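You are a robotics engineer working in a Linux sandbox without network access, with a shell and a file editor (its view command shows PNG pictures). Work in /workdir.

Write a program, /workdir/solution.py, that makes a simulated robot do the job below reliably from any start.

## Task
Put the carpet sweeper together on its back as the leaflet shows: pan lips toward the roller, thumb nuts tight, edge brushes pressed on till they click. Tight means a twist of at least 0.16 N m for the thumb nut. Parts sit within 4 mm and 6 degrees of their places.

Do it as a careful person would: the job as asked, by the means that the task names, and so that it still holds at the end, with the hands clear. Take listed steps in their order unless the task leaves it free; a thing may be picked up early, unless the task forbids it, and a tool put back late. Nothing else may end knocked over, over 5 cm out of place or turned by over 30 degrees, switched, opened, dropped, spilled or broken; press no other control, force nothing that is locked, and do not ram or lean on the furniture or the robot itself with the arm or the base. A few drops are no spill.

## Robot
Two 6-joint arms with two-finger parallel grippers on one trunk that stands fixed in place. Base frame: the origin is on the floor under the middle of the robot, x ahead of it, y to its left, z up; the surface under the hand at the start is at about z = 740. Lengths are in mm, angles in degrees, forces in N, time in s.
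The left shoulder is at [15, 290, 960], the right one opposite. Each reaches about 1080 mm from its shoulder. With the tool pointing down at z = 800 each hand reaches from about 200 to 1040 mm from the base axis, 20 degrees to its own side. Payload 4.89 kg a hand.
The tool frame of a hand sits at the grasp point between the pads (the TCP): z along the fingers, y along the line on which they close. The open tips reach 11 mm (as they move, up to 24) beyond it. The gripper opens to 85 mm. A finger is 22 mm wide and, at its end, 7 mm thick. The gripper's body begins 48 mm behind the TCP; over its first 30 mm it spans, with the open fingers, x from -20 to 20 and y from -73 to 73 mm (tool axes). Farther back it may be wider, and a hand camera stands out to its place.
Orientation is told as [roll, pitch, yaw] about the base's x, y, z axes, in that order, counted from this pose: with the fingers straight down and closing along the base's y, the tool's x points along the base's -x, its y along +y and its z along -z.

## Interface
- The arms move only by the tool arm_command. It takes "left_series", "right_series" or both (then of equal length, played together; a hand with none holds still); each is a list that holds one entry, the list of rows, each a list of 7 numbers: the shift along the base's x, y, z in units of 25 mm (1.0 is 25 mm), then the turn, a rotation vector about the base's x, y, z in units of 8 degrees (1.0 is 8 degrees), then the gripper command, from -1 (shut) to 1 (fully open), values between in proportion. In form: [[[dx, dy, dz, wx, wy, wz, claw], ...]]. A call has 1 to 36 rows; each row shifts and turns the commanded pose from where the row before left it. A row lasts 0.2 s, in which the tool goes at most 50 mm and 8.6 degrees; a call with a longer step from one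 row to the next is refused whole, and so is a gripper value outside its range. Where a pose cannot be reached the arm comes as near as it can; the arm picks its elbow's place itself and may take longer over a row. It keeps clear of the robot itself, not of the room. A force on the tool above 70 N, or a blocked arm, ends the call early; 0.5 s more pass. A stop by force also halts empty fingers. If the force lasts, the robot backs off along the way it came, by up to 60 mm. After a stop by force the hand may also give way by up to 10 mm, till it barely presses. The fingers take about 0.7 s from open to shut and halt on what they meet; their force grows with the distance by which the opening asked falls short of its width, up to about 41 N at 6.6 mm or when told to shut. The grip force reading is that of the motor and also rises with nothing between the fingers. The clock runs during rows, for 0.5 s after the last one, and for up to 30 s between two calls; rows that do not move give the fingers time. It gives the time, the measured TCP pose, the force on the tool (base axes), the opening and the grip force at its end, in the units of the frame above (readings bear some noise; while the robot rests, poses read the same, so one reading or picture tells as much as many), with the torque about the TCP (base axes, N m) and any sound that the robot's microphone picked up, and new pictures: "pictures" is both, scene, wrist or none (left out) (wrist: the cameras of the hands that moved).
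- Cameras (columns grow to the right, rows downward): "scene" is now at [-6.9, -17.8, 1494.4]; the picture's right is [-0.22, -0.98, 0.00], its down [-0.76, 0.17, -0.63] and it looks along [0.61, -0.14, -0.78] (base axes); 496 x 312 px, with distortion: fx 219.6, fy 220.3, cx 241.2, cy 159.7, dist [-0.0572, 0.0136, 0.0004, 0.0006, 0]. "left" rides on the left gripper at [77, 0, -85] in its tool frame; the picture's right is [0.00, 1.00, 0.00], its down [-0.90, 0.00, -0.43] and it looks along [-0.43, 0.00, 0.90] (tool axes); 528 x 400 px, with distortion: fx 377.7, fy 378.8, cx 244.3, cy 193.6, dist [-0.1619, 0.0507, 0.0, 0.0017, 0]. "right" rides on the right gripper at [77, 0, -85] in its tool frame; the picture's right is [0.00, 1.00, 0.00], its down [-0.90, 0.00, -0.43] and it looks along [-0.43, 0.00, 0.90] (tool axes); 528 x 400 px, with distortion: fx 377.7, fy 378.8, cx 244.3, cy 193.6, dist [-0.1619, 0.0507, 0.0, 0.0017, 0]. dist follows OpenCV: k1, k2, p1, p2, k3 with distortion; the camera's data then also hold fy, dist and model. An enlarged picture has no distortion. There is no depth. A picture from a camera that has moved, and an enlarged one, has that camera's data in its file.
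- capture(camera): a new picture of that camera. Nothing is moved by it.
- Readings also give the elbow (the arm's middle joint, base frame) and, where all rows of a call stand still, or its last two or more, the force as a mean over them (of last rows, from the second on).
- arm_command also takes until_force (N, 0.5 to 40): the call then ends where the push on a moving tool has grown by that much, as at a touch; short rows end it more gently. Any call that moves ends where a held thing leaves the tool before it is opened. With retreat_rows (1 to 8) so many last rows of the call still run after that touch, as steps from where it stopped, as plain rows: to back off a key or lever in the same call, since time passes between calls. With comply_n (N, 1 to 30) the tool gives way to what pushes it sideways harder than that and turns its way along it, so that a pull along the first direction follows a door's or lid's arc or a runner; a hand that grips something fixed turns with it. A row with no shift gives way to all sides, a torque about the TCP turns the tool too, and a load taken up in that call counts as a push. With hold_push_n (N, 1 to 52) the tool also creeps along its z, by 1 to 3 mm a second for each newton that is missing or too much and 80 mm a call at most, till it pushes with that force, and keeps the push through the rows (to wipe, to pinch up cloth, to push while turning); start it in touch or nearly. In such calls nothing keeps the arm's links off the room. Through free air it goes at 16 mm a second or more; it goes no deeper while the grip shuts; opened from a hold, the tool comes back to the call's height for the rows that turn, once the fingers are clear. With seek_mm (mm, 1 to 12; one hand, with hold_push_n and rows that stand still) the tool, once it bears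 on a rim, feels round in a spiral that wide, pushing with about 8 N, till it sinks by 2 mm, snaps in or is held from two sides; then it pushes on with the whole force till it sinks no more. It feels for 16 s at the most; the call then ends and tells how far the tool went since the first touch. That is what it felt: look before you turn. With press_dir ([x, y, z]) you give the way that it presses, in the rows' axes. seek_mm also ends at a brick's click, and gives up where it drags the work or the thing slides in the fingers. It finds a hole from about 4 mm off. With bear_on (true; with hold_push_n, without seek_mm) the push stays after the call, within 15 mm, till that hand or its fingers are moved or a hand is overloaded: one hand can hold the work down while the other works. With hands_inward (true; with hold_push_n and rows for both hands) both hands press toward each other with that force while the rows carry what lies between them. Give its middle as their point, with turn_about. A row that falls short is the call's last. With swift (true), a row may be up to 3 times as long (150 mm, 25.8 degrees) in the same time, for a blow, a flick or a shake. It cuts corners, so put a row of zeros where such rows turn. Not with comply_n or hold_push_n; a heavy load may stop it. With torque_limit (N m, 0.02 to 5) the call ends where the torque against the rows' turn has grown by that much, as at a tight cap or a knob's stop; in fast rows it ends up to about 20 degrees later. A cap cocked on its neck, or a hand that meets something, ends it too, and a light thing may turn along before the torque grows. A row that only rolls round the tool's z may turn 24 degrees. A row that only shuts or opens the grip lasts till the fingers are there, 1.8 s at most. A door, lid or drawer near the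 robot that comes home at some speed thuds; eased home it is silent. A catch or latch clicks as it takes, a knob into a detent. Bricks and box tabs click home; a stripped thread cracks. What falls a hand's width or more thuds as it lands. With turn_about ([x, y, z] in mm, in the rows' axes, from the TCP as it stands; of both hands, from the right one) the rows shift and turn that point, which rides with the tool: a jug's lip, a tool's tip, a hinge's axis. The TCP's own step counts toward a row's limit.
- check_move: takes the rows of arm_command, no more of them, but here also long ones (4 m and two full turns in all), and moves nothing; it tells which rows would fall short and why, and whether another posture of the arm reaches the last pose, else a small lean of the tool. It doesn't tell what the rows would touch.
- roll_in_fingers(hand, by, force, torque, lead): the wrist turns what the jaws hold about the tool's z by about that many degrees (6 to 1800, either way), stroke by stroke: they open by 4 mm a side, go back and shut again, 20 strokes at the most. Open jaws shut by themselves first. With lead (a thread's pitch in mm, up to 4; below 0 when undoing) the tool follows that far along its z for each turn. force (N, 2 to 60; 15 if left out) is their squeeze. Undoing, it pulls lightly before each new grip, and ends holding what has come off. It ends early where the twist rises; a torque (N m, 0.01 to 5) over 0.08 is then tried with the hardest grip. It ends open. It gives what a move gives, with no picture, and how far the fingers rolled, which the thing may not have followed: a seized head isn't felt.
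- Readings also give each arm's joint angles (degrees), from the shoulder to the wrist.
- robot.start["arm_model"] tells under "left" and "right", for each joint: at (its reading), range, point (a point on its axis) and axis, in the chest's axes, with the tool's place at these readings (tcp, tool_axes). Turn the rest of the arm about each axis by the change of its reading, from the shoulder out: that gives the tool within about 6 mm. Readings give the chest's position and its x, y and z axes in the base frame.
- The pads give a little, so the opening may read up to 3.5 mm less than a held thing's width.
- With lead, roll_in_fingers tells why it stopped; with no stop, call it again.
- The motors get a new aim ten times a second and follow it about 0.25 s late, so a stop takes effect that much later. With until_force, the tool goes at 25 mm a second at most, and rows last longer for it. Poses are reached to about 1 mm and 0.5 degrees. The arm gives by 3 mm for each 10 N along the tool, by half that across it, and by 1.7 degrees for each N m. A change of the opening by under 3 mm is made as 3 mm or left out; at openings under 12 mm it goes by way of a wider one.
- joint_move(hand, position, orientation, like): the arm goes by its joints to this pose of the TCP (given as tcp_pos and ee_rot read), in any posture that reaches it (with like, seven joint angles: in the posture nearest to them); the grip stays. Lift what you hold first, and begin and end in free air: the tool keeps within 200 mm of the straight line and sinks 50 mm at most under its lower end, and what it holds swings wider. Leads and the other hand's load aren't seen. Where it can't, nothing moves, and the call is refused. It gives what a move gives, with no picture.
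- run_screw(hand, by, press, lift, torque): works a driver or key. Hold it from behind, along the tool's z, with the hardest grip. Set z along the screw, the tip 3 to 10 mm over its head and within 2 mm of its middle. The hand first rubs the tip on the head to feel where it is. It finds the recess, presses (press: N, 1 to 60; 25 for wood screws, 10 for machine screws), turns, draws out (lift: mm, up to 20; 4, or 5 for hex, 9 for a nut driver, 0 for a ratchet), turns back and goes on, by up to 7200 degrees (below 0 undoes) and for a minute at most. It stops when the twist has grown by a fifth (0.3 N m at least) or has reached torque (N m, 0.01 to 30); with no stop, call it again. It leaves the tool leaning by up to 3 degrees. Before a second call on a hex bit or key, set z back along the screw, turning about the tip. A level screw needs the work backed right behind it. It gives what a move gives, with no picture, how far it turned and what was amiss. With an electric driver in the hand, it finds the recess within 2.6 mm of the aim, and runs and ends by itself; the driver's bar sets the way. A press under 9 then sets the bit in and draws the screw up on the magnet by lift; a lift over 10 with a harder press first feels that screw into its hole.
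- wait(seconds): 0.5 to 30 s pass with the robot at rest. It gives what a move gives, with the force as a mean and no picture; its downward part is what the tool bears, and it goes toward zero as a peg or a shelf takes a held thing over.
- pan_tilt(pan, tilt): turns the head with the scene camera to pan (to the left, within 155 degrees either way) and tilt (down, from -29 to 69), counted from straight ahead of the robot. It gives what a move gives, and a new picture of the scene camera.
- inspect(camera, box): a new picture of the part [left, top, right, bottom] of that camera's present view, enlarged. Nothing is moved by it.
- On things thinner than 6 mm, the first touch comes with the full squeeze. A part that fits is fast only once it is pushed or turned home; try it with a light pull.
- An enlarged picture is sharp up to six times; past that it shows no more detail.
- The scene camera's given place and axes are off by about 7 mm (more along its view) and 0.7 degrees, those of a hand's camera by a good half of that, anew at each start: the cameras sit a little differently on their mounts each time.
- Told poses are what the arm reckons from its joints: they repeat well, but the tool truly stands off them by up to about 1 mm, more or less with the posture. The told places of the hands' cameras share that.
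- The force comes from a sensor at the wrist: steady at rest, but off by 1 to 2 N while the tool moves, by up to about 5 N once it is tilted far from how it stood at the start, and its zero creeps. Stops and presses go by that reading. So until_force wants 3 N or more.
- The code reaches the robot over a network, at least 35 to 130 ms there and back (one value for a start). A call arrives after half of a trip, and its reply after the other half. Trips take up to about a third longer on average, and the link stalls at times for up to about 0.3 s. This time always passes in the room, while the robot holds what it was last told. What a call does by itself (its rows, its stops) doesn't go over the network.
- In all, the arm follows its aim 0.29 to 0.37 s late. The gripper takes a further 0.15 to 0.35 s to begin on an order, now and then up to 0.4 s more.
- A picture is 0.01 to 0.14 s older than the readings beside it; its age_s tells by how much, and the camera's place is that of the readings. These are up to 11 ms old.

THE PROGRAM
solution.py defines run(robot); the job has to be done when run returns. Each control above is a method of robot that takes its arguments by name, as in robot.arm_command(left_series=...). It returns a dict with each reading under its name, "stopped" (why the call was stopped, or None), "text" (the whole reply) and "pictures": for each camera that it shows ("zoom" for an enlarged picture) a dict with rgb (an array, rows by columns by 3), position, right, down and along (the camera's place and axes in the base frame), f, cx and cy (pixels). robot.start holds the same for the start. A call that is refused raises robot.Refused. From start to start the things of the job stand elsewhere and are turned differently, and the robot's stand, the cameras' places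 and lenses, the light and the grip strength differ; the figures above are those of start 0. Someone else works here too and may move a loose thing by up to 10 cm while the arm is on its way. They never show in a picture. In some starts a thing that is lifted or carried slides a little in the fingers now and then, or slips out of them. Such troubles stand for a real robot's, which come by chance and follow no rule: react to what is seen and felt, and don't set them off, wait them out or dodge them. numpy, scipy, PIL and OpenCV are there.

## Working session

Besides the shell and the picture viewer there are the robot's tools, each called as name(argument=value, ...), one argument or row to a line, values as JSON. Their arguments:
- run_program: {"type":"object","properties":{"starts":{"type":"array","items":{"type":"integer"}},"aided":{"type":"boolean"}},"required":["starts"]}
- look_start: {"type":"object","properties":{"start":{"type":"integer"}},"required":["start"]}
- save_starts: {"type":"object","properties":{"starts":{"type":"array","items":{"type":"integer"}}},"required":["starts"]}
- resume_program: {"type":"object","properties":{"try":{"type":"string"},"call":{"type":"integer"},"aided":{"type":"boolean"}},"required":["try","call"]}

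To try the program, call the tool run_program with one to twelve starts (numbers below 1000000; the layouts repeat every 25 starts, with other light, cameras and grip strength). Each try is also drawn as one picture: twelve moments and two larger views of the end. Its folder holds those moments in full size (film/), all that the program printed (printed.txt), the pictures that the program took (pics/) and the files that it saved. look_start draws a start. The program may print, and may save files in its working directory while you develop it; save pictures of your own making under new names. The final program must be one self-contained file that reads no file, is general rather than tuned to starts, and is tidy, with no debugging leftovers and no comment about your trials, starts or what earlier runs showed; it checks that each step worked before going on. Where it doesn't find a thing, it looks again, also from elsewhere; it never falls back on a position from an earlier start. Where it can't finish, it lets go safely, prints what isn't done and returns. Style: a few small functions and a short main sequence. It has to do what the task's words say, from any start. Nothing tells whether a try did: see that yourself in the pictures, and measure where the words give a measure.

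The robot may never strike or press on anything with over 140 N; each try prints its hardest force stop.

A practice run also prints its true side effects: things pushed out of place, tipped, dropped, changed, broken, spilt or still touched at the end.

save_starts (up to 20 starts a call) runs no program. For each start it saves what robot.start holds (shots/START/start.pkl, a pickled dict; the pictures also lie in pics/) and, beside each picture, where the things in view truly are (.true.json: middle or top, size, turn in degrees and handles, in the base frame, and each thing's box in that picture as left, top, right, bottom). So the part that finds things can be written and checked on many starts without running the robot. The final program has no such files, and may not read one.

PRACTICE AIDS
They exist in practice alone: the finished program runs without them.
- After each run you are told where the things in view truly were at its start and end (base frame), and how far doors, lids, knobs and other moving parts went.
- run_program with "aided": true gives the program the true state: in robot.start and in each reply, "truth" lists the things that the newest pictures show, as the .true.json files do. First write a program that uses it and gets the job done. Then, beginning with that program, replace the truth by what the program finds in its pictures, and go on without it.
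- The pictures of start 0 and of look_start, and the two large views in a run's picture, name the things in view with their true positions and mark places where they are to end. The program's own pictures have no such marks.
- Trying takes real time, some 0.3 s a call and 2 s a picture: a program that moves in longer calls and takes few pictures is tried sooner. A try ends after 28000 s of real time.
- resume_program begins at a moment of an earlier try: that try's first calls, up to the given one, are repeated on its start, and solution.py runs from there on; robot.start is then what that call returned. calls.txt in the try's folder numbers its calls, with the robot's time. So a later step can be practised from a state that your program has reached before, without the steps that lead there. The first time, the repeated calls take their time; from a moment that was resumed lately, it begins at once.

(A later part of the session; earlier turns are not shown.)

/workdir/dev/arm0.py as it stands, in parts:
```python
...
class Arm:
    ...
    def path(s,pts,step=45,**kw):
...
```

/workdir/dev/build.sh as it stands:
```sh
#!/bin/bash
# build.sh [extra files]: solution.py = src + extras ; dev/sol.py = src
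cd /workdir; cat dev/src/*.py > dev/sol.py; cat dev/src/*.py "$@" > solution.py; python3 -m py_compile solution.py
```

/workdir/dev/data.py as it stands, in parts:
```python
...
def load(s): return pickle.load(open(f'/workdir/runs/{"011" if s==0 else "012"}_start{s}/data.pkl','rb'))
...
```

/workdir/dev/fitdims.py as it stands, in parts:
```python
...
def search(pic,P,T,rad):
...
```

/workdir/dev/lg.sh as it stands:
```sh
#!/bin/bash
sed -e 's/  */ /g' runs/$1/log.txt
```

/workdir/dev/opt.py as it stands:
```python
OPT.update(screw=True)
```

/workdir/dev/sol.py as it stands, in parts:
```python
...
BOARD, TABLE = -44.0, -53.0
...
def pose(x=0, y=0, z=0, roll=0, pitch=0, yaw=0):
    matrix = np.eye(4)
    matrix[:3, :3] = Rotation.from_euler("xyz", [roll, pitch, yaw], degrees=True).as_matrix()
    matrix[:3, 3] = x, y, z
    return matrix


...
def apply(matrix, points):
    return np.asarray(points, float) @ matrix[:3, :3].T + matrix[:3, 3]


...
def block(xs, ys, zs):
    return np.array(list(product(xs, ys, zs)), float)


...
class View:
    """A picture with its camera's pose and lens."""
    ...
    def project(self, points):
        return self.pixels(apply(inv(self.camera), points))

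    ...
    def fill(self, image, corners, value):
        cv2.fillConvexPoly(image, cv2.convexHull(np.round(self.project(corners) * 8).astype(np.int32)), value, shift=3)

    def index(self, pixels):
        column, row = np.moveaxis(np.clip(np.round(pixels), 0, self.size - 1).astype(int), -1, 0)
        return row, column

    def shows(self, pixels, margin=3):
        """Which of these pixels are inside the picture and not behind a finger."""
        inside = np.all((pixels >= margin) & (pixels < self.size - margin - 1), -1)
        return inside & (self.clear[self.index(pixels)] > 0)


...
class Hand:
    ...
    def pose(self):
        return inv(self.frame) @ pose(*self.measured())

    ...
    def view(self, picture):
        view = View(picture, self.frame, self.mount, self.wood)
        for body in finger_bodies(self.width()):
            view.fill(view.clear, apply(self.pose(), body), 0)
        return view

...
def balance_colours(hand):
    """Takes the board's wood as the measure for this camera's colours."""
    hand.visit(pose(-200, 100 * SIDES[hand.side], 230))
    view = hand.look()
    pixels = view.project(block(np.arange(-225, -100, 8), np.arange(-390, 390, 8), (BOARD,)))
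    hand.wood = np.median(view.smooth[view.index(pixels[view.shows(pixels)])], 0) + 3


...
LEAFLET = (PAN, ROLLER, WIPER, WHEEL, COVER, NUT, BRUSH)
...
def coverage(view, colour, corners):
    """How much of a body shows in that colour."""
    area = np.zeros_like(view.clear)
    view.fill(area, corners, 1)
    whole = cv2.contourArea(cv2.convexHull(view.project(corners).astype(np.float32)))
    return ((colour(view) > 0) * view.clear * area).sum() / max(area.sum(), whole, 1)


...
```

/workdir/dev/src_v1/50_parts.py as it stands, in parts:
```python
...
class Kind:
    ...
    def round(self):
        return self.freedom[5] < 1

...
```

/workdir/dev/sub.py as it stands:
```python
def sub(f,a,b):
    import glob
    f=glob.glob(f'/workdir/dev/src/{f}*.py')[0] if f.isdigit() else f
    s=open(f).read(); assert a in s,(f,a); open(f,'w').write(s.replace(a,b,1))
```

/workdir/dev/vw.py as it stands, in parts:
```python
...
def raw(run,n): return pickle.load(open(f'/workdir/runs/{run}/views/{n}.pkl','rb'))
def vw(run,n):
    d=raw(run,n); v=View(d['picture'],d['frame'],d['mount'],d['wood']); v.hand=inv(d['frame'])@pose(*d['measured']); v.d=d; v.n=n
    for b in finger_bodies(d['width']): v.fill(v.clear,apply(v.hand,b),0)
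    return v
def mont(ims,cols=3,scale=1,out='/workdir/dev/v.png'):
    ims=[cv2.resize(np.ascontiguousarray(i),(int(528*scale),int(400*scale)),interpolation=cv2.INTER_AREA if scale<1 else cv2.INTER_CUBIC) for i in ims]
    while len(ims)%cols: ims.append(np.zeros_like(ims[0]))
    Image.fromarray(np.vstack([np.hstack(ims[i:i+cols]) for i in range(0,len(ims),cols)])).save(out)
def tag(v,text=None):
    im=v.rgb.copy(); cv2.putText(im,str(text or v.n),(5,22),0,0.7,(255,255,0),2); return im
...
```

```bash
cd /workdir; grep -h "took thumb nut" runs/027*/log.txt runs/018*/log.txt | awk '{print $NF}' | sort -n | uniq -c | tr '\n' ' '; echo; grep -h "took edge" runs/027*/log.txt runs/018*/log.txt | awk '{print $NF}' | sort -n | uniq -c | tr '\n' ' '; echo; for s in 52 57 63 66 67; do echo == $s; dev/lg.sh 027_start$s | grep -v -e refine -e '\* . touch' -e follow_sh | grep -B4 -A2 MISHAP | cut -c1-190; done
```

```text
      9 21.10      14 21.20       2 21.30       1 21.60       2 21.90       2 22.00       3 22.10       1 22.30      11 22.40       5 22.50       1 22.60       6 22.70      14 22.80       9 22.90 
      3 21.60       2 22.00       1 22.10       1 22.80       1 23.30       2 26.80       1 27.10       4 27.20       3 27.30      10 27.50       4 27.60       2 27.70       4 27.90       9 28.00      10 28.10       6 28.30      10 28.40      10 28.50 
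== 52
332/225 AIM off right [-2.5 0.2 -2.1] F [-11.3 4.5 -3.6]
334/227 AIM off right [-3.2 -0.3 -1.4] F [-8.1 0.2 -1.4]
335/228 insert False [-0.2 -1.6 12.1]
345/233 set_down None
345/233 MISHAP the wheel does not go into its seat right [-140.8 -49.6 61.3 -0.1 0 0] w 21.80
372/251 survey v49 wheel [-15 362 -15]t2 [71 361 -16]t2 [-142 -48 -15]t1 [67 258 -12]t4 [-123 -250 -15]t5 [59 322 -13]t16
372/251 survey v49 fallen wheel [-4 366 -25]t27 [88 381 -43]t15
--
1541/591 press_on None
1541/591 DONE edge brush [44 148 1.5]
1550/596 examine right v109 edge brush [-244.9 -124.1 -37.7] -> ([-247.2 -123.7 -40.8 -46.5 73.1 133.8]) err[0.4 -0.1 -0.9] tilt81
1550/596 plan Plan(195,right,edge brush,part[-247.2 -123.7 -40.8 0 78.5 -178.4],grasp[-20.9 0 -3 0 60 180],seatNone)
1560/600 MISHAP the edge brush is not between the fingers right [-239.7 -123.1 -21.5 -0.1 -18.4 1.7] w 20.70
1591/621 survey v117 edge brush [-223 -275 -30]t176 [-44 -148 2]t0
1601/626 examine right v119 edge brush [-44 -148 1.5] -> () 
== 57
171/86 examine right v32 brush roller [-104.7 -295.6 -14.5] -> ([-106.1 -295 -12.9 0 0.2 90.1]) err[-0.3 0.1 0.2] tilt11
171/86 plan Plan(8,right,brush roller,part[-106.1 -295 -12.9 0 0 90.1],grasp[-30 0 17.1 0 0 180],seat[0 0 -10 0 0 90])
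182/89 took brush roller w 49.90
184/91 * r the held thing left the tool [-107.9 -324.7 59.4 -0.1 -0.1 -89.9] w 9.90 F [0.3 0.4 -1.6]
184/91 MISHAP stopped in row 1 (right hand): the held thing left the tool; right [-107.9 -324.7 59.4 -0.1 -0.1 -89.9] w 9.90
216/110 survey v40 brush roller [-106 -298 -16]t1
226/115 examine right v42 brush roller [-105.9 -297.7 -15.9] -> ([-106.2 -295.5 -13.4 0 -0.2 90]) err[-0.4 -0.4 -0.3] tilt34
== 63
92/47 examine right v22 dust pan [-16.5 -300.1 -26.2] -> ([-15.9 -299.5 -24.1 -1.4 0.2 90.1]) err[-0.2 0.2 -0.3] tilt0
92/47 plan Plan(4,right,dust pan,part[-15.9 -299.5 -24.1 0 0 90.1],grasp[0 0 23.9 0 0 180],seat[61.2 0 -20 0 0 90])
100/50 took dust pan w 56.10
103/52 * r heard: thud | the held thing left the tool [16.9 -168.6 89.8 -0.1 -0.2 -90.2] w 4.80 F [-0.5 0 -0.3]
103/52 MISHAP stopped in row 6 (right hand): the held thing left the tool; right [16.9 -168.6 89.8 -0.1 -0.2 -90.2] w 4.80
134/71 survey v30 dust pan [-10 -269 -24]t2 [165 -301 -34]t4 [-124 -447 -33]t31
144/76 examine right v32 dust pan [164.9 -300.9 -33.9] -> ([160.2 -299.1 -26.8 -0.1 3.8 24.2]) err[-0.2 -1.1 0] tilt4
--
1435/463 press_on None
1435/463 DONE edge brush [44 -148 1.5]
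1447/468 examine right v106 edge brush [39.9 -246.8 -30.7] -> ([40.3 -245.8 -30 -0.8 0.3 6.5]) 
1447/468 plan Plan(24,right,edge brush,part[40.3 -245.8 -30 0 0 0],grasp[-7 0 13 0 0 0],seat[44 148 1.5 0 0 90])
1455/471 MISHAP the edge brush is not between the fingers right [34 -245.2 -17.3 0.2 -0.1 0.2] w 0.00
1486/490 survey v114 edge brush [43 -320 -30]t176 [-127 -144 -30]t172 [-181 -6 -31]t7 [66 -247 -48]t95 [44 148 2]t0
1492/494 examine left v116 edge brush [44 148 1.5] -> () 
== 66
202/104 survey v43 dust pan [132 -329 -31]t3 [-118 -451 -25]t32
212/109 examine right v45 dust pan [132 -329.3 -30.8] -> ([128.3 -331.4 -25.1 -11 3 -74.8]) err[0.9 -0.1 -0.2] tilt11
212/109 plan Plan(inf,right,dust pan,part[128.3 -331.4 -25.1 -11 3 -74.8],graspNone,seatNone)
212/109 drag_out dust pan [128.3 -331.4 -25.1 -11 3 -74.8]
226/114 MISHAP the dust pan had to be moved first right [188.9 -332.3 20 0.2 -0.1 0] w 0.00
230/117 * r right hand out of reach, approached as far as the arm can: row 1 (row 1: joint 3 at its end (1 is at the shoulder); short by 31.0 mm and 0.0 degrees) [186.8 -332.1 59.2 0.2 -0.3 
231/119 * r right hand out of reach, approached as far as the arm can: row 1 (row 1: joint 3 at its end (1 is at the shoulder); short by 11.0 mm and 0.0 degrees) [185.2 -333.2 79.8 0.2 -0.7 
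--
301/164 survey v67 dust pan [136 -332 -34]t13 [-123 -457 -36]t18
307/168 examine right v69 dust pan [136 -331.5 -33.7] -> ([128.6 -331.4 -25.3 -10.8 3.1 -74.7]) err[0.1 -0.9 -0.4] tilt11
307/168 plan Plan(inf,right,dust pan,part[128.6 -331.4 -25.3 -10.8 3.1 -74.7],graspNone,seatNone)
307/168 drag_out dust pan [128.6 -331.4 -25.3 -10.8 3.1 -74.7]
320/173 MISHAP the dust pan had to be moved first right [188.9 -332.1 20.2 0.1 -0.2 -0.1] w 0.00
324/176 * r right hand out of reach, approached as far as the arm can: row 1 (row 1: joint 3 at its end (1 is at the shoulder); short by 30.0 mm and 0.0 degrees) [187 -332.5 59.8 0.2 -0.3 -0
326/178 * r right hand out of reach, approached as far as the arm can: row 1 (row 1: joint 3 at its end (1 is at the shoulder); short by 11.0 mm and 0.0 degrees) [185.4 -332.3 79.7 0.2 -0.8 
--
386/214 survey v87 dust pan [132 -330 -31]t5 [-121 -452 -20]t25 [154 -471 -34]t5
397/219 examine right v89 dust pan [132.2 -329.7 -31.1] -> ([129.1 -331.3 -25.2 -10.2 3.1 -74.5]) err[0.5 -0.8 -0.3] tilt11
403/223 examine right v91 dust pan [-121.3 -451.7 -19.6] -> ([-130.3 -455.8 -23.5 26.6 2 0.9]) 
403/223 plan Plan(16,right,dust pan,part[-130.3 -455.8 -23.5 26.6 2 0.9],grasp[0 0 23.9 0 0 0],seat[-61.2 0 -20 0 0 -90])
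413/228 MISHAP something is in the fingers' way right [-128.1 -477.2 19.1 26.5 2.1 0.8] w 67.90
443/246 survey v99 dust pan [154 -471 -34]t5
452/251 examine right v101 dust pan [154 -470.7 -34] -> () 
472/264 survey v107 dust pan [154 -325 -48]t18
484/269 examine right v109 dust pan [153.9 -325.2 -48.4] -> ([128.8 -330.6 -25.4 -10.2 2.7 -74.5]) err[0.3 -0.1 -0.5] tilt11
484/269 plan Plan(65,right,dust pan,part[128.8 -330.6 -25.4 -10.2 2.7 -74.5],grasp[-6.5 0 22.5 0 -24 0],seat[-61.2 0 -20 0 0 -90])
486/270 * r right hand out of reach, approached as far as the arm can: row 7 (row 7: joint 3 at its end (1 is at the shoulder); short by 1.0 mm and 5.0 degrees) [149.6 -310.7 89.1 -3.9 -8.5 
486/270 MISHAP the arm does not reach right [149.6 -310.7 89.1 -3.9 -8.5 -97.8] w 67.90
487/271 * r right hand out of reach, approached as far as the arm can: row 2 (row 2: joint 3 at its end (1 is at the shoulder); short by 11.0 mm and 0.0 degrees) [148.3 -310 98.4 -3.7 -8.4 -
515/288 survey v117 dust pan [136 -331 -33]t12 [-123 -455 -34]t18
== 67
206/102 examine right v36 wiper strip [-187.3 -300.4 -30.4] -> ([-187.7 -299.9 -26.2 -0.4 -0.1 90],[-187.7 -299.9 -26.2 89.6 -0.1 90]) err[-0.1 -0.5 0.8] tilt0
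206/102 plan Plan(3,right,wiper strip,part[-187.7 -299.9 -26.2 0 0 90],grasp[0 0 28.4 0 0 180],seat[95.2 0 -2 0 0 90])
214/105 took wiper strip w 2.90
215/106 * r the held thing left the tool [-186.8 -299.7 46.8 0.2 0.3 -90.2] w 0.00 F [0.2 -0.4 -1]
215/106 MISHAP stopped in row 4 (right hand): the held thing left the tool; right [-186.8 -299.7 46.8 0.2 0.3 -90.2] w 0.00
246/125 survey v44 wiper strip [-187 -300 -28]t2
246/125 survey v44 wiper strip lying flat
--
355/186 examine left v60 wheel [72.6 359.3 -14.8] -> ([73.6 360.1 -13.1 0.1 0 -179.7]) err[-0.2 -0.2 -0.5] tilt11
355/186 plan Plan(6,left,wheel,part[73.6 360.1 -13.1 0 0 -179.7],grasp[4.3 0 34 0 -12 180],seat[36 103 -10 0 0 -180])
364/190 took wheel w 12.00
365/191 * l the held thing left the tool [69 359.9 66.1 0 -11.8 0.4] w 0.00 F [-0.6 -0.4 -0.2]
365/191 MISHAP stopped in row 4 (left hand): the held thing left the tool; left [69 359.9 66.1 0 -11.8 0.4] w 0.00
396/210 survey v68 wheel [-38 66 29]t0 [-11 360 -18]t1
396/210 survey v68 fallen wheel [55 60 12]t33 [60 38 5]t21 [-10 354 -28]t35
```

```bash
cd /workdir; cat dev/vw.py; python3 dev/vw.py 027_start62 24 25 26 27
```

```text
import sys,pickle,numpy as np,cv2
sys.path.insert(0,'/workdir/dev')
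from sol import *
from PIL import Image
np.set_printoptions(precision=1,suppress=True,linewidth=200)
def raw(run,n): return pickle.load(open(f'/workdir/runs/{run}/views/{n}.pkl','rb'))
def vw(run,n):
    d=raw(run,n); v=View(d['picture'],d['frame'],d['mount'],d['wood']); v.hand=inv(d['frame'])@pose(*d['measured']); v.d=d; v.n=n
    for b in finger_bodies(d['width']): v.fill(v.clear,apply(v.hand,b),0)
    return v
def mont(ims,cols=3,scale=1,out='/workdir/dev/v.png'):
    ims=[cv2.resize(np.ascontiguousarray(i),(int(528*scale),int(400*scale)),interpolation=cv2.INTER_AREA if scale<1 else cv2.INTER_CUBIC) for i in ims]
    while len(ims)%cols: ims.append(np.zeros_like(ims[0]))
    Image.fromarray(np.vstack([np.hstack(ims[i:i+cols]) for i in range(0,len(ims),cols)])).save(out)
def tag(v,text=None):
    im=v.rgb.copy(); cv2.putText(im,str(text or v.n),(5,22),0,0.7,(255,255,0),2); return im
def over(im,v,kind,P,col=(255,0,255)):
    if kind.bodies: pts=outline_of(kind)(v,inv(v.camera)@P)[0]
    else: pts=kind.mark
    for p in v.project(apply(P,pts)): cv2.circle(im,(int(round(p[0])),int(round(p[1]))),1,col,-1)
    return im
if __name__=='__main__':
    run=sys.argv[1]; ns=[int(a) for a in sys.argv[2:]]
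    mont([tag(vw(run,n)) for n in ns],cols=min(3,len(ns)),scale=1 if len(ns)<=6 else 0.8)
```

View /workdir/dev/v.png

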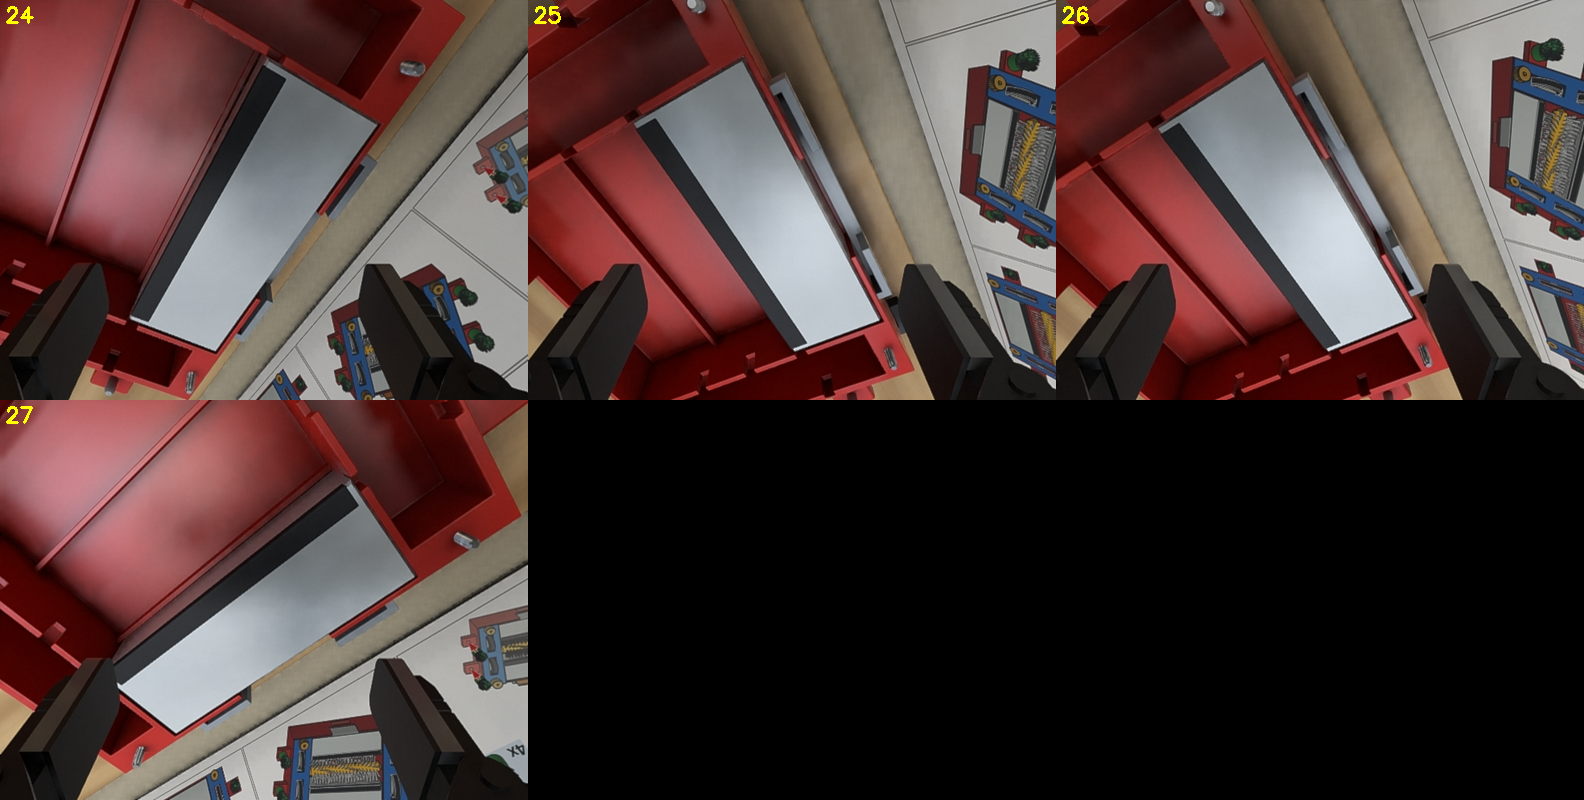

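```bash
cd /workdir/dev; cat > t19.py <<'EOF'
from vw import *
import glob,re,os
K={k.name:k for k in LEAFLET}
out=[]
for run in sorted(glob.glob('../runs/027*')+glob.glob('../runs/018*')+glob.glob('../runs/019*')+glob.glob('../runs/020*')):
    run=os.path.basename(run); kind=None
    for l in open(f'../runs/{run}/log.txt'):
        m=re.search(r'plan Plan\(\w+,\w+,([a-z ]+),.*seat\[([^]]*)\]',l)
        if m and m[1] in K: kind=K[m[1]]; seat=pose(*map(float,m[2].split()))
        m=re.search(r'seen_at v(\d+) (None|\[[^]]*\]) ?(err\[([^]]*)\])?',l); P=None
        if m and kind:
            n=int(m[1]); k=kind; what='seat'
            if m[2]!='None': P=pose(*map(float,m[2][1:-1].split()))
            elif m[4] and norm(list(map(float,m[4].split())))<3: P=seat
        m=re.search(r'examine \w+ v(\d+) ([a-z ]+) \[.*-> \(\[([^]]*)\].*err\[([^]]*)\]',l)
        if m and m[2] in K and norm(list(map(float,m[4].split())))<3: n=int(m[1]); k=K[m[2]]; P=pose(*map(float,m[3].split())); what='loose'
        if P is None: continue
        vs=[vw(run,n-1),vw(run,n)]
        for fi,(col,corn) in enumerate(k.faces):
            covs=[]; vals=[]
            for v in vs:
                covs.append(coverage(v,col,apply(P,corn))); a=np.zeros_like(v.clear); v.fill(a,apply(P,corn),1); a=(a*v.clear)>0
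                vals.append([np.median(x[a]) if a.any() else np.nan for x in (v.redness,v.blueness,v.lightness)])
            out.append((k.name,fi,what,run,n,covs,vals,P))
pickle.dump(out,open('cov.pkl','wb'))
EOF
time python3 t19.py; cat > t20.py <<'EOF'
from vw import *
np.set_printoptions(precision=2)
out=pickle.load(open('cov.pkl','rb'))
for key in sorted({o[:2] for o in out}):
    s=[o for o in out if o[:2]==key]; s.sort(key=lambda o:max(o[5]))
    V=np.array([o[6] for o in s]).reshape(-1,3)
    print(key,len(s),'lowest',[(o[2][0],o[3][:3]+o[3][9:],o[4],round(float(max(o[5])),2)) for o in s[:6]])
    print('    R',np.nanpercentile(V[:,0],[0,2,50,98,100]),'B',np.nanpercentile(V[:,1],[0,2,50,98,100]),'L',np.nanpercentile(V[:,2],[0,2,50,98,100]))
EOF
python3 t20.py
```

```text
('axle cover', 0) 157 lowest [('s', '01915', 70, 0.02), ('s', '02767', 112, 0.1), ('s', '02766', 192, 0.1), ('s', '02763', 90, 0.11), ('s', '0186', 80, 0.12), ('s', '0186', 90, 0.12)]
    R [-1.   -0.91 -0.57  0.    0.05] B [-0.03  0.05  0.63  0.76  0.78] L [-0.72 -0.61 -0.28 -0.06  0.01]
('brush roller', 0) 60 lowest [('s', '02757', 44, 0.75), ('s', '01810', 34, 0.78), ('s', '02750', 34, 0.78), ('s', '0186', 34, 0.81), ('s', '01818', 34, 0.81), ('s', '0190', 82, 0.81)]
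    R [0.02 0.02 0.05 0.08 0.09] B [-1.02 -0.98 -0.76 -0.59 -0.54] L [-0.76 -0.73 -0.48 -0.24 -0.22]
('dust pan', 0) 135 lowest [('l', '0203', 88, 0.78), ('l', '0203', 78, 0.79), ('l', '0203', 120, 0.79), ('l', '0203', 66, 0.79), ('l', '0203', 132, 0.79), ('l', '0203', 110, 0.79)]
    R [-0.24 -0.23 -0.21 -0.17 -0.16] B [0.25 0.27 0.37 0.41 0.42] L [-1.78 -1.65 -1.16 -0.88 -0.74]
('dust pan', 1) 135 lowest [('s', '02762', 27, 0.05), ('l', '02762', 69, 0.54), ('l', '02762', 22, 0.56), ('l', '02762', 52, 0.59), ('l', '0203', 78, 0.82), ('l', '0203', 132, 0.83)]
    R [-0.27 -0.26 -0.23 -0.2  -0.2 ] B [0.23 0.25 0.35 0.4  0.4 ] L [-0.28 -0.24  0.17  0.43  0.46]
('edge brush', 0) 153 lowest [('l', '0188', 126, 0.78), ('s', '0197', 72, 0.79), ('l', '0205', 32, 0.79), ('l', '0189', 240, 0.8), ('l', '0189', 202, 0.8), ('s', '02761', 114, 0.8)]
    R [-1.01 -0.95 -0.81 -0.69 -0.63] B [-0.44 -0.42 -0.3  -0.21 -0.12] L [-1.33 -1.04 -0.72 -0.19 -0.02]
('thumb nut', 0) 152 lowest [('s', '01818', 124, 0.01), ('s', '01818', 128, 0.01), ('s', '01818', 134, 0.01), ('s', '01818', 110, 0.01), ('s', '01814', 98, 0.01), ('s', '02751', 92, 0.02)]
    R [-1.1  -1.06  0.06  0.13  0.18] B [-1.13 -0.99 -0.84 -0.33 -0.29] L [-1.34 -1.04 -0.15  0.35  0.48]
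('wheel', 0) 156 lowest [('s', '0185', 63, 0.39), ('s', '01917', 37, 0.66), ('l', '02019', 73, 0.78), ('l', '02754', 40, 0.85), ('l', '02754', 55, 0.85), ('l', '01810', 50, 0.85)]
    R [-0.71 -0.21 -0.18 -0.15 -0.14] B [0.22 0.23 0.27 0.36 0.69] L [-1.9  -1.73 -1.39 -1.09 -0.47]
('wiper strip', 0) 114 lowest [('s', '01810', 43, 0.0), ('s', '01810', 48, 0.0), ('s', '01810', 53, 0.0), ('s', '01810', 58, 0.0), ('s', '01814', 43, 0.0), ('s', '01814', 53, 0.0)]
    R [-0.2  -0.18  0.34  0.44  0.57] B [-0.94 -0.86 -0.51  0.34  0.35] L [-1.71 -1.54 -0.88 -0.19  0.12]
real	0m16.778s
user	0m13.706s
sys	0m0.615s
```

```bash
cd /workdir; dev/lg.sh 027_start52 | awk -F/ '$1>225 && $1<275' | grep -v refine | cut -c1-170 | head -32; dev/lg.sh 027_start52 | awk -F/ '$1>345 && $1<420' | grep -v refine | cut -c1-170 | head -24;  echo; dev/lg.sh 027_start67 | awk -F/ '$1>365 && $1<560' | grep -v -e refine -e '\* . touch' | cut -c1-170 | head -30
```

```text
228/124 in_hand v41 [-4 0 2.5 0 0 0] err[-2.6 -0.2 7.1] tilt12
231/126 * r touch [40.4 -103 42.7 0 0.3 0.1] w 11.80 F [0.2 -0.6 1]
232/127 * r touch [40.4 -103 42.7 0 0.2 0] w 11.80 F [-0.7 -0.3 1.6]
234/129 * r touch [41.6 -103 42.8 0 -0.3 0] w 11.80 F [-0.7 -0.5 0.6]
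235/130 * r touch [41.3 -103 42.8 0.1 -0.3 0] w 11.80 F [0.3 0 0.9]
237/132 * r touch [40.4 -102 43 0.1 0.2 -0.5] w 11.80 F [-1.5 -0.1 1.4]
238/133 * r touch [40.3 -102.1 43 0.1 0.2 -0.5] w 11.80 F [-0.8 -0.2 1.4]
240/135 * r touch [39.3 -102.2 42.7 -0.4 -0.2 0.1] w 11.80 F [1.1 -0.9 0.3]
241/136 * r touch [39.2 -102.3 42.6 -0.3 -0.2 0.2] w 11.80 F [-0.6 -0.5 -0.3]
243/138 * r touch [39.2 -102.1 42.4 0.2 0.2 0.1] w 11.80 F [0.6 -1 1.2]
244/139 * r touch [39 -102.1 42.2 0.2 0.3 0.1] w 11.80 F [0.1 -1 0.7]
246/141 * r touch [39.2 -104.1 43.2 -0.3 -0.2 -0.3] w 11.80 F [0.3 -0.4 0.3]
247/142 * r touch [39.1 -103.9 42.5 -0.3 -0.1 -0.3] w 11.80 F [0.4 0.7 0.8]
249/144 * r touch [41.5 -104.1 42.9 0.2 -0.2 0.2] w 11.80 F [-0.1 -1.1 0.6]
250/145 * r touch [41.3 -104.1 42.8 0.2 -0.2 0.2] w 11.80 F [-0.1 -0.5 1.2]
253/147 * r touch [42 -102.9 42.7 0.2 0.3 -0.3] w 11.80 F [0.5 -0.4 0.4]
254/148 * r touch [41.9 -102.9 42.7 0.2 0.3 -0.3] w 11.80 F [0.4 -0.5 0.3]
256/150 * r touch [42.3 -101.8 42.7 -0.3 -0.1 0.2] w 11.80 F [0.6 -0.6 0.6]
257/151 * r touch [42.3 -101.8 42.7 -0.3 -0.1 0.2] w 11.80 F [0.4 0.2 1.1]
259/153 * r touch [41.2 -101.4 44.2 0.1 -0.2 -0.3] w 11.80 F [0.3 -1.1 1.2]
260/154 * r touch [41.1 -102 43.1 0 0.2 -0.3] w 11.80 F [-0.1 -2.6 0.7]
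261/155 * r touch [41.3 -102 42.4 0 0.1 -0.3] w 11.80 F [0.9 -0.5 2.2]
263/157 * r touch [39.5 -100.7 44.2 -0.1 0.1 0.2] w 11.80 F [-1.3 -2.2 2.4]
264/158 * r touch [39.4 -100.6 44.2 0 0.1 0.2] w 11.80 F [-0.4 -0.8 0.8]
266/160 * r touch [39.3 -100.7 44 0 0.1 0.2] w 11.80 F [-0.3 -0.5 0.7]
267/161 * r touch [39.4 -101 43.8 0 0.1 0.2] w 11.80 F [-0.5 -1.7 1]
269/163 * r touch [37.6 -101.2 42.6 0 -0.4 -0.3] w 11.80 F [0 0 -0.2]
271/164 * r touch [38.1 -101.4 29.7 -0.1 0 -0.3] w 11.80 F [-0.1 -0.7 0.8]
272/165 * r touch [38 -101.4 29.7 -0.1 0 -0.3] w 11.80 F [-0.2 -0.6 0.4]
274/167 * r touch [37.8 -102.7 29.6 0.4 0 0.2] w 11.80 F [0.1 0.1 0.7]
352/238 follow_shell v43 [1.8 -1 0.1] 0.47 applied [1.8 -1 0 0 0 0.1]
372/251 survey v49 wheel [-15 362 -15]t2 [71 361 -16]t2 [-142 -48 -15]t1 [67 258 -12]t4 [-123 -250 -15]t5 [59 322 -13]t16
372/251 survey v49 fallen wheel [-4 366 -25]t27 [88 381 -43]t15
386/256 examine right v51 wheel [-142.4 -47.6 -15.4] -> ([-141.4 -47.8 -18.4 0.4 0 -0.1]) err[0.5 -0.1 -1.5] tilt17
386/256 plan Plan(-7,right,wheel,part[-141.4 -47.8 -18.4 0 0 -0.1],grasp[0 0 34.5 0 0 0],seat[36 -103 -10 0 0 0])
393/259 took wheel w 11.80
396/262 in_hand v52 [-0.4 0 0.9 0 0 0] err[0.3 -0.3 -0.5] tilt17
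400/264 insert True [0.1 0.5 0.3]
407/270 seen_at v54 [35.9 -102.6 -9.8 0.3 0 -0.2] err[-0.2 -0.4 -0.9] tilt11
407/270 DONE wheel [36 -103 -10]
418/275 examine left v56 wheel [-15 362 -14.7] -> ([-13.3 361.7 -12.8 0 0 -0.1]) err[0.6 0.2 0.2] tilt11
418/275 plan Plan(-3,left,wheel,part[-13.3 361.7 -12.8 0 0 -0.1],grasp[0 0 34.5 0 0 0],seat[-36 -103 -10 0 0 0])

375/197 follow_shell v62 [0.3 -0.2 0.1] 0.56 applied [0 0 0 0 0 0]
396/210 survey v68 wheel [-38 66 29]t0 [-11 360 -18]t1
396/210 survey v68 fallen wheel [55 60 12]t33 [60 38 5]t21 [-10 354 -28]t35
406/214 examine right v70 wheel [-38.3 65.8 28.7] -> () 
420/219 examine left v72 wheel [-11.5 360.4 -18.3] -> ([-11.1 360.2 -13.8 0.1 0 0.1]) err[0.2 0.2 -1.2] tilt11
420/219 plan Plan(6,left,wheel,part[-11.1 360.2 -13.8 0 0 0.1],grasp[-4.3 0 34 0 -12 0],seat[36 103 -10 0 0 0])
428/223 took wheel w 12.00
432/226 in_hand v73 [0.1 0 0.9 0 0 0] err[0.6 -0.9 -0.1] tilt11
436/228 insert True [0.4 -0.2 0]
444/234 seen_at v75 [36.4 103 -8.9 0.1 0 0] err[-0.5 -0.3 0.8] tilt11
444/234 DONE wheel [36 103 -10]
457/239 examine right v77 fallen wheel [54.5 60.3 12.2] -> () err[17.9 -43.1 23.2] tilt11
462/243 examine right v79 fallen wheel [59.8 37.8 4.6] -> () 
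474/248 examine left v81 fallen wheel [-10.3 353.7 -28.2] -> () 
495/261 survey v87 wheel [73 358 -14]t1 [57 217 -16]t18
495/261 survey v87 fallen wheel
508/266 examine left v89 wheel [73.4 358.2 -14.4] -> ([73.5 360.1 -13.2 0.3 0 0.6]) err[0.7 0 -0.5] tilt11
508/266 plan Plan(48,left,wheel,part[73.5 360.1 -13.2 0 0 0.6],grasp[0 0 34.5 0 0 0],seat[-36 103 -10 0 0 0])
515/269 took wheel w 12.00
519/272 in_hand v90 [0.3 0 0.1 0 0 0] err[0.2 -0.8 -0.1] tilt12
523/274 insert True [0.1 0.3 -0.2]
531/280 seen_at v92 [-36.5 103.1 -8.6 0 0 0.1] err[-0.4 -0.8 1] tilt11
531/280 DONE wheel [-36 103 -10]
544/285 examine right v94 axle cover [-180.4 311.2 -38.9] -> ([-181.9 310.5 -31.9 0.1 0 90]) err[0.6 0.1 2.1] tilt0
544/285 plan Plan(3,right,axle cover,part[-181.9 310.5 -31.9 0 0 90],grasp[-42 0 17 0 0 0],seat[0 -103 1.5 0 0 0])
557/288 took axle cover w 44.80
```

```bash
cd /workdir/dev; cat > t21.py <<'EOF'
from vw import *
import glob,os
np.set_printoptions(precision=2)
ims=[]
for run in sorted(glob.glob('../runs/027*')+glob.glob('../runs/018*')):
    run=os.path.basename(run); row=[]
    for n in (7,14):
        v=vw(run,n); px=v.project(block(np.arange(-225,-100,8),np.arange(-390,390,8),(BOARD,))); c=v.smooth[v.index(px[v.shows(px)])]+3
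        w=np.median(c,0); b=np.log(c[:,2]/c[:,1])-np.log(w[2]/w[1])
        px=v.project(block(np.arange(-262,-240,4),np.arange(-390,390,8),(TABLE,))); t=np.median(v.smooth[v.index(px[v.shows(px)])]+3,0)
        row.append(f"{w.round()} b{np.percentile(b,[20,35,65,80])} table {np.log(t[0]/t[1]*w[1]/w[0]):.2f} {np.log(t[2]/t[1]*w[1]/w[2]):.2f} {np.log(t[1]/w[1]):.2f}")
    print(run[9:],*row)
mont([tag(vw('027_start62',n)) for n in (7,14,22)]+[tag(vw('027_start66',n)) for n in (45,90,91)])
EOF
python3 t21.py
```

```text
10 [186. 152. 104.] b[-0.03 -0.01  0.04  0.05] table -0.11 0.14 0.04 [175. 143. 105.] b[-0.07 -0.06 -0.03  0.  ] table -0.12 0.09 0.10
14 [158. 125.  79.] b[-0.02 -0.    0.03  0.05] table -0.11 0.15 0.08 [141. 112.  79.] b[-0.07 -0.06 -0.03  0.  ] table -0.12 0.08 0.12
18 [148. 121.  90.] b[-0.02 -0.01  0.03  0.05] table -0.12 0.14 0.09 [168. 139. 111.] b[-0.09 -0.08 -0.05 -0.02] table -0.13 0.07 0.16
3 [136. 108.  74.] b[-0.02 -0.    0.04  0.06] table -0.12 0.14 0.06 [134. 107.  81.] b[-0.09 -0.08 -0.05 -0.03] table -0.13 0.07 0.09
5 [149. 118.  82.] b[-0.02 -0.    0.03  0.05] table -0.12 0.13 0.04 [167. 130.  97.] b[-0.07 -0.06 -0.03 -0.01] table -0.12 0.08 0.09
6 [166. 130.  89.] b[-0.02  0.    0.04  0.06] table -0.12 0.16 0.07 [161. 126.  92.] b[-0.07 -0.06 -0.03 -0.01] table -0.12 0.08 0.10
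8 [150. 114.  76.] b[-0.02 -0.01  0.03  0.04] table -0.12 0.16 0.04 [177. 141. 103.] b[-0.07 -0.06 -0.03 -0.  ] table -0.12 0.08 0.05
9 [152. 127.  93.] b[-0.02 -0.    0.02  0.03] table -0.11 0.13 0.04 [149. 129. 103.] b[-0.07 -0.05 -0.03  0.  ] table -0.10 0.08 0.07
50 [165. 133.  93.] b[-0.03 -0.01  0.03  0.05] table -0.11 0.14 0.12 [160. 128.  97.] b[-0.08 -0.07 -0.04 -0.01] table -0.13 0.07 0.15
51 [163. 138. 102.] b[-0.02 -0.    0.02  0.03] table -0.12 0.13 0.08 [156. 130.  97.] b[-0.06 -0.05 -0.03  0.  ] table -0.12 0.10 0.11
52 [157. 124.  86.] b[-0.02  0.    0.03  0.05] table -0.11 0.13 0.03 [167. 133. 101.] b[-0.07 -0.06 -0.04 -0.01] table -0.11 0.08 0.10
54 [139. 115.  81.] b[-0.02 -0.01  0.03  0.05] table -0.11 0.14 0.06 [127.  99.  74.] b[-0.09 -0.08 -0.05 -0.03] table -0.12 0.06 0.05
57 [152. 121.  85.] b[-0.02 -0.    0.03  0.04] table -0.12 0.14 0.11 [146. 122.  92.] b[-0.08 -0.06 -0.04 -0.01] table -0.11 0.08 0.08
61 [166. 135.  99.] b[-0.01  0.01  0.04  0.06] table -0.11 0.16 0.01 [183. 152. 121.] b[-0.08 -0.06 -0.04 -0.01] table -0.12 0.07 0.09
62 [149. 123.  89.] b[-0.02 -0.01  0.02  0.04] table -0.12 0.14 -0.01 [145. 121.  98.] b[-0.09 -0.08 -0.06 -0.03] table -0.13 0.06 0.06
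63 [145. 128.  97.] b[-0.01  0.    0.03  0.04] table -0.12 0.15 0.01 [169. 143. 113.] b[-0.06 -0.05 -0.03  0.  ] table -0.11 0.09 0.07
65 [154. 125.  87.] b[-0.02 -0.    0.03  0.05] table -0.12 0.14 0.01 [151. 129.  98.] b[-0.08 -0.07 -0.05 -0.02] table -0.11 0.06 0.06
66 [158. 132.  99.] b[-0.01 -0.    0.03  0.05] table -0.11 0.14 0.03 [159. 131. 104.] b[-0.08 -0.06 -0.04 -0.01] table -0.12 0.07 0.06
67 [170. 134.  91.] b[-0.02 -0.    0.03  0.05] table -0.12 0.13 0.05 [168. 130.  92.] b[-0.06 -0.05 -0.03  0.  ] table -0.11 0.09 0.07
69 [154. 120.  78.] b[-0.02 -0.    0.03  0.05] table -0.13 0.15 0.05 [134. 105.  80.] b[-0.08 -0.07 -0.04 -0.02] table -0.13 0.06 0.06
```

View /workdir/dev/v.png

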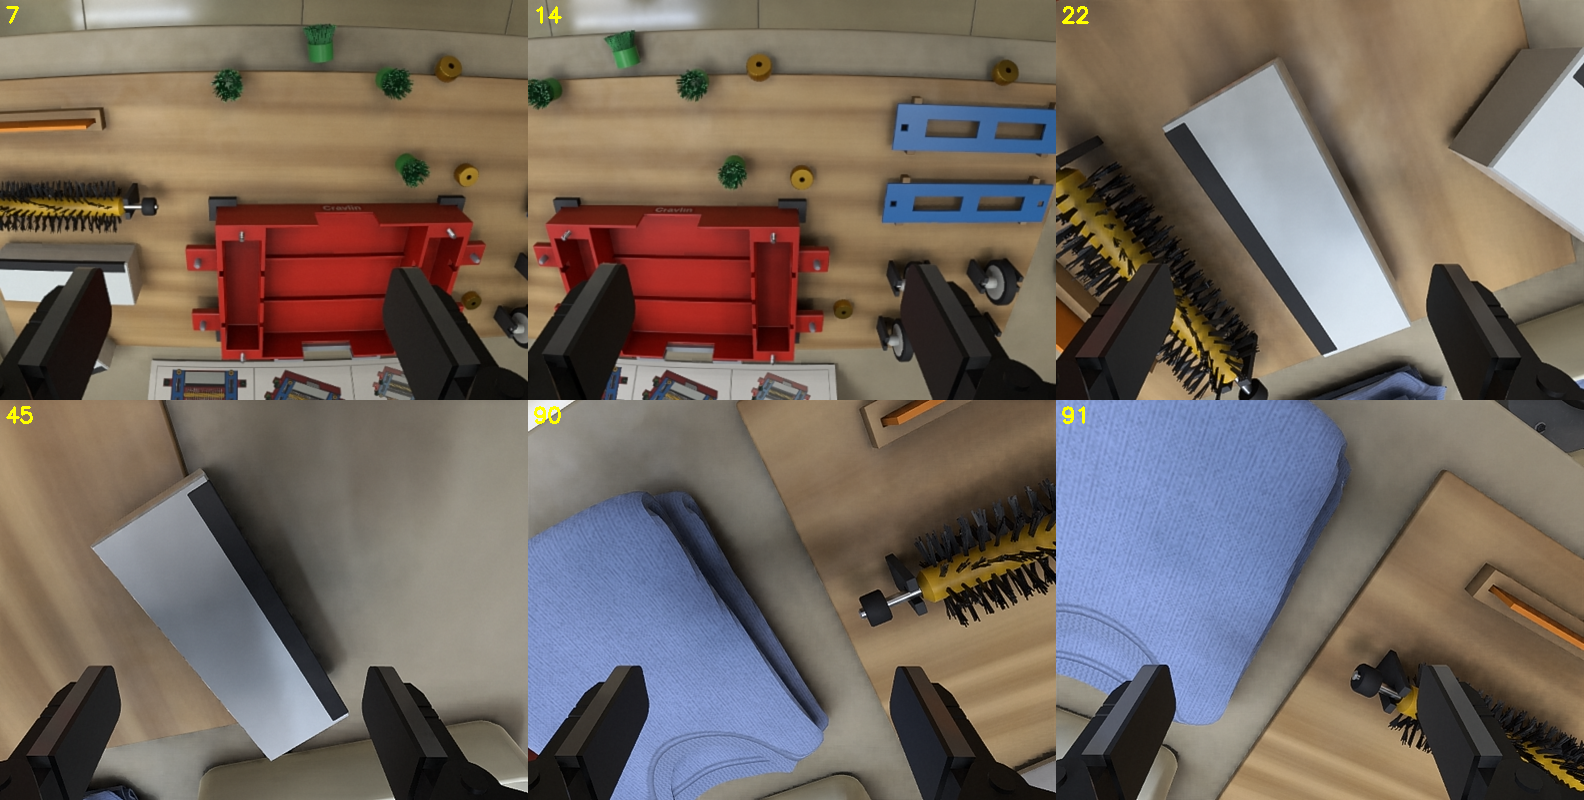

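```bash
cd /workdir/dev; cat > t18.py <<'EOF'
from sub import sub
sub('40','''    pixels = view.project(block(np.arange(-225, -100, 8), np.arange(-390, 390, 8), (BOARD,)))
    hand.wood = np.median(view.smooth[view.index(pixels[view.shows(pixels)])], 0) + 3
''','''    pixels = view.project(block(np.r_[-225:-105:6], np.r_[-200:201:6], (BOARD,)))
    colours = view.smooth[view.index(pixels[view.shows(pixels)])] + 3
    hand.wood = np.median(colours / colours[:, 1:2], 0) * np.median(colours[:, 1])
''')
sub('/workdir/dev/vw.py',"def vw(run,n):\n    d=raw(run,n);","""_W={}
def wood(run,side):
    if (run,side) not in _W:
        n=1
        while not(raw(run,n)['side']==side and 'dist' in raw(run,n)['picture']): n+=1
        d=raw(run,n); view=View(d['picture'],d['frame'],d['mount'])
        pixels = view.project(block(np.r_[-225:-105:6], np.r_[-200:201:6], (BOARD,)))
        colours = view.smooth[view.index(pixels[view.shows(pixels)])] + 3
        _W[run,side]=np.median(colours / colours[:, 1:2], 0) * np.median(colours[:, 1])
    return _W[run,side]
def vw(run,n):
    d=raw(run,n); d['wood']=wood(run,d['side']);""")
sub('/workdir/dev/t19.py',r"Plan\(\w+,",r"Plan\(-?\w+,")
EOF
python3 t18.py; ./build.sh dev/hook.py dev/opt.py; python3 t19.py; python3 t20.py; cat > t22.py <<'EOF'
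from vw import *
np.set_printoptions(precision=2)
def at(run,n,x,y): v=vw(run,n); return np.array([np.median(a[y-6:y+6,x-6:x+6]) for a in (v.redness,v.blueness,v.lightness)])
print('shirt',at('027_start66',90,60,200),at('027_start66',91,150,100),'fold',at('027_start66',90,190,190),'table',at('027_start66',45,400,150),'tray',at('027_start66',45,400,370))
EOF
python3 t22.py; dev/lg.sh 027_start66 | grep "(v90,v91)"
```

```text
('axle cover', 0) 128 lowest [('s', '01915', 46, 0.75), ('s', '02016', 45, 0.75), ('s', '0205', 25, 0.75), ('s', '01913', 33, 0.75), ('s', '0205', 30, 0.75), ('s', '0197', 46, 0.75)]
    R [-1.   -0.91 -0.58 -0.5  -0.44] B [0.6  0.62 0.69 0.78 0.8 ] L [-0.64 -0.58 -0.33 -0.12 -0.07]
('brush roller', 0) 60 lowest [('s', '02757', 44, 0.75), ('s', '01810', 34, 0.78), ('s', '0183', 34, 0.78), ('s', '02750', 34, 0.78), ('s', '01818', 34, 0.8), ('s', '02766', 136, 0.8)]
    R [0.02 0.03 0.06 0.09 0.1 ] B [-1.02 -0.98 -0.75 -0.58 -0.54] L [-0.78 -0.75 -0.51 -0.28 -0.23]
('dust pan', 0) 135 lowest [('l', '0203', 88, 0.82), ('l', '0203', 78, 0.82), ('l', '0203', 132, 0.83), ('l', '0203', 110, 0.83), ('l', '0203', 120, 0.85), ('l', '0203', 66, 0.85)]
    R [-0.24 -0.23 -0.2  -0.16 -0.14] B [0.32 0.33 0.37 0.41 0.41] L [-1.8  -1.66 -1.17 -0.93 -0.85]
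('dust pan', 1) 135 lowest [('l', '0185', 22, 0.92), ('l', '01911', 61, 0.94), ('l', '0188', 35, 0.98), ('l', '02752', 22, 0.99), ('l', '02754', 22, 0.99), ('l', '02765', 27, 1.0)]
    R [-0.27 -0.26 -0.22 -0.2  -0.19] B [0.3  0.31 0.35 0.4  0.4 ] L [-0.29 -0.25  0.14  0.39  0.43]
('edge brush', 0) 166 lowest [('l', '0188', 126, 0.78), ('l', '0205', 32, 0.79), ('s', '0197', 72, 0.79), ('s', '02750', 94, 0.79), ('l', '0189', 240, 0.79), ('l', '0189', 202, 0.8)]
    R [-1.01 -0.94 -0.81 -0.69 -0.63] B [-0.43 -0.38 -0.29 -0.2  -0.12] L [-1.35 -1.08 -0.76 -0.27 -0.09]
('thumb nut', 0) 170 lowest [('s', '0188', 93, 0.79), ('s', '0191', 85, 0.8), ('s', '0186', 75, 0.8), ('s', '02763', 95, 0.81), ('s', '02754', 83, 0.81), ('s', '0191', 131, 0.81)]
    R [-0.    0.03  0.07  0.14  0.19] B [-1.08 -0.97 -0.81 -0.68 -0.53] L [-1.34 -0.89 -0.24  0.31  0.37]
('wheel', 0) 208 lowest [('s', '01917', 37, 0.66), ('l', '02019', 73, 0.8), ('l', '01810', 50, 0.87), ('l', '02754', 40, 0.87), ('l', '0186', 57, 0.87), ('l', '01917', 39, 0.87)]
    R [-0.2  -0.19 -0.17 -0.14 -0.13] B [0.29 0.3  0.33 0.37 0.38] L [-1.91 -1.8  -1.46 -1.2  -1.09]
('wiper strip', 0) 64 lowest [('s', '02750', 38, 0.75), ('s', '01919', 24, 0.78), ('s', '01917', 24, 0.78), ('s', '01912', 24, 0.79), ('s', '01810', 38, 0.81), ('s', '0183', 38, 0.81)]
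    R [0.26 0.31 0.37 0.45 0.46] B [-0.91 -0.87 -0.6  -0.47 -0.39] L [-1.11 -1.04 -0.63 -0.15  0.01]
shirt [-0.34  0.59  0.04] [-0.35  0.6   0.09] fold [-0.3   0.6  -1.44] table [-0.15  0.2   0.04] tray [-0.12  0.23 -1.57]bash: dev/lg.sh: No such file or directory
```

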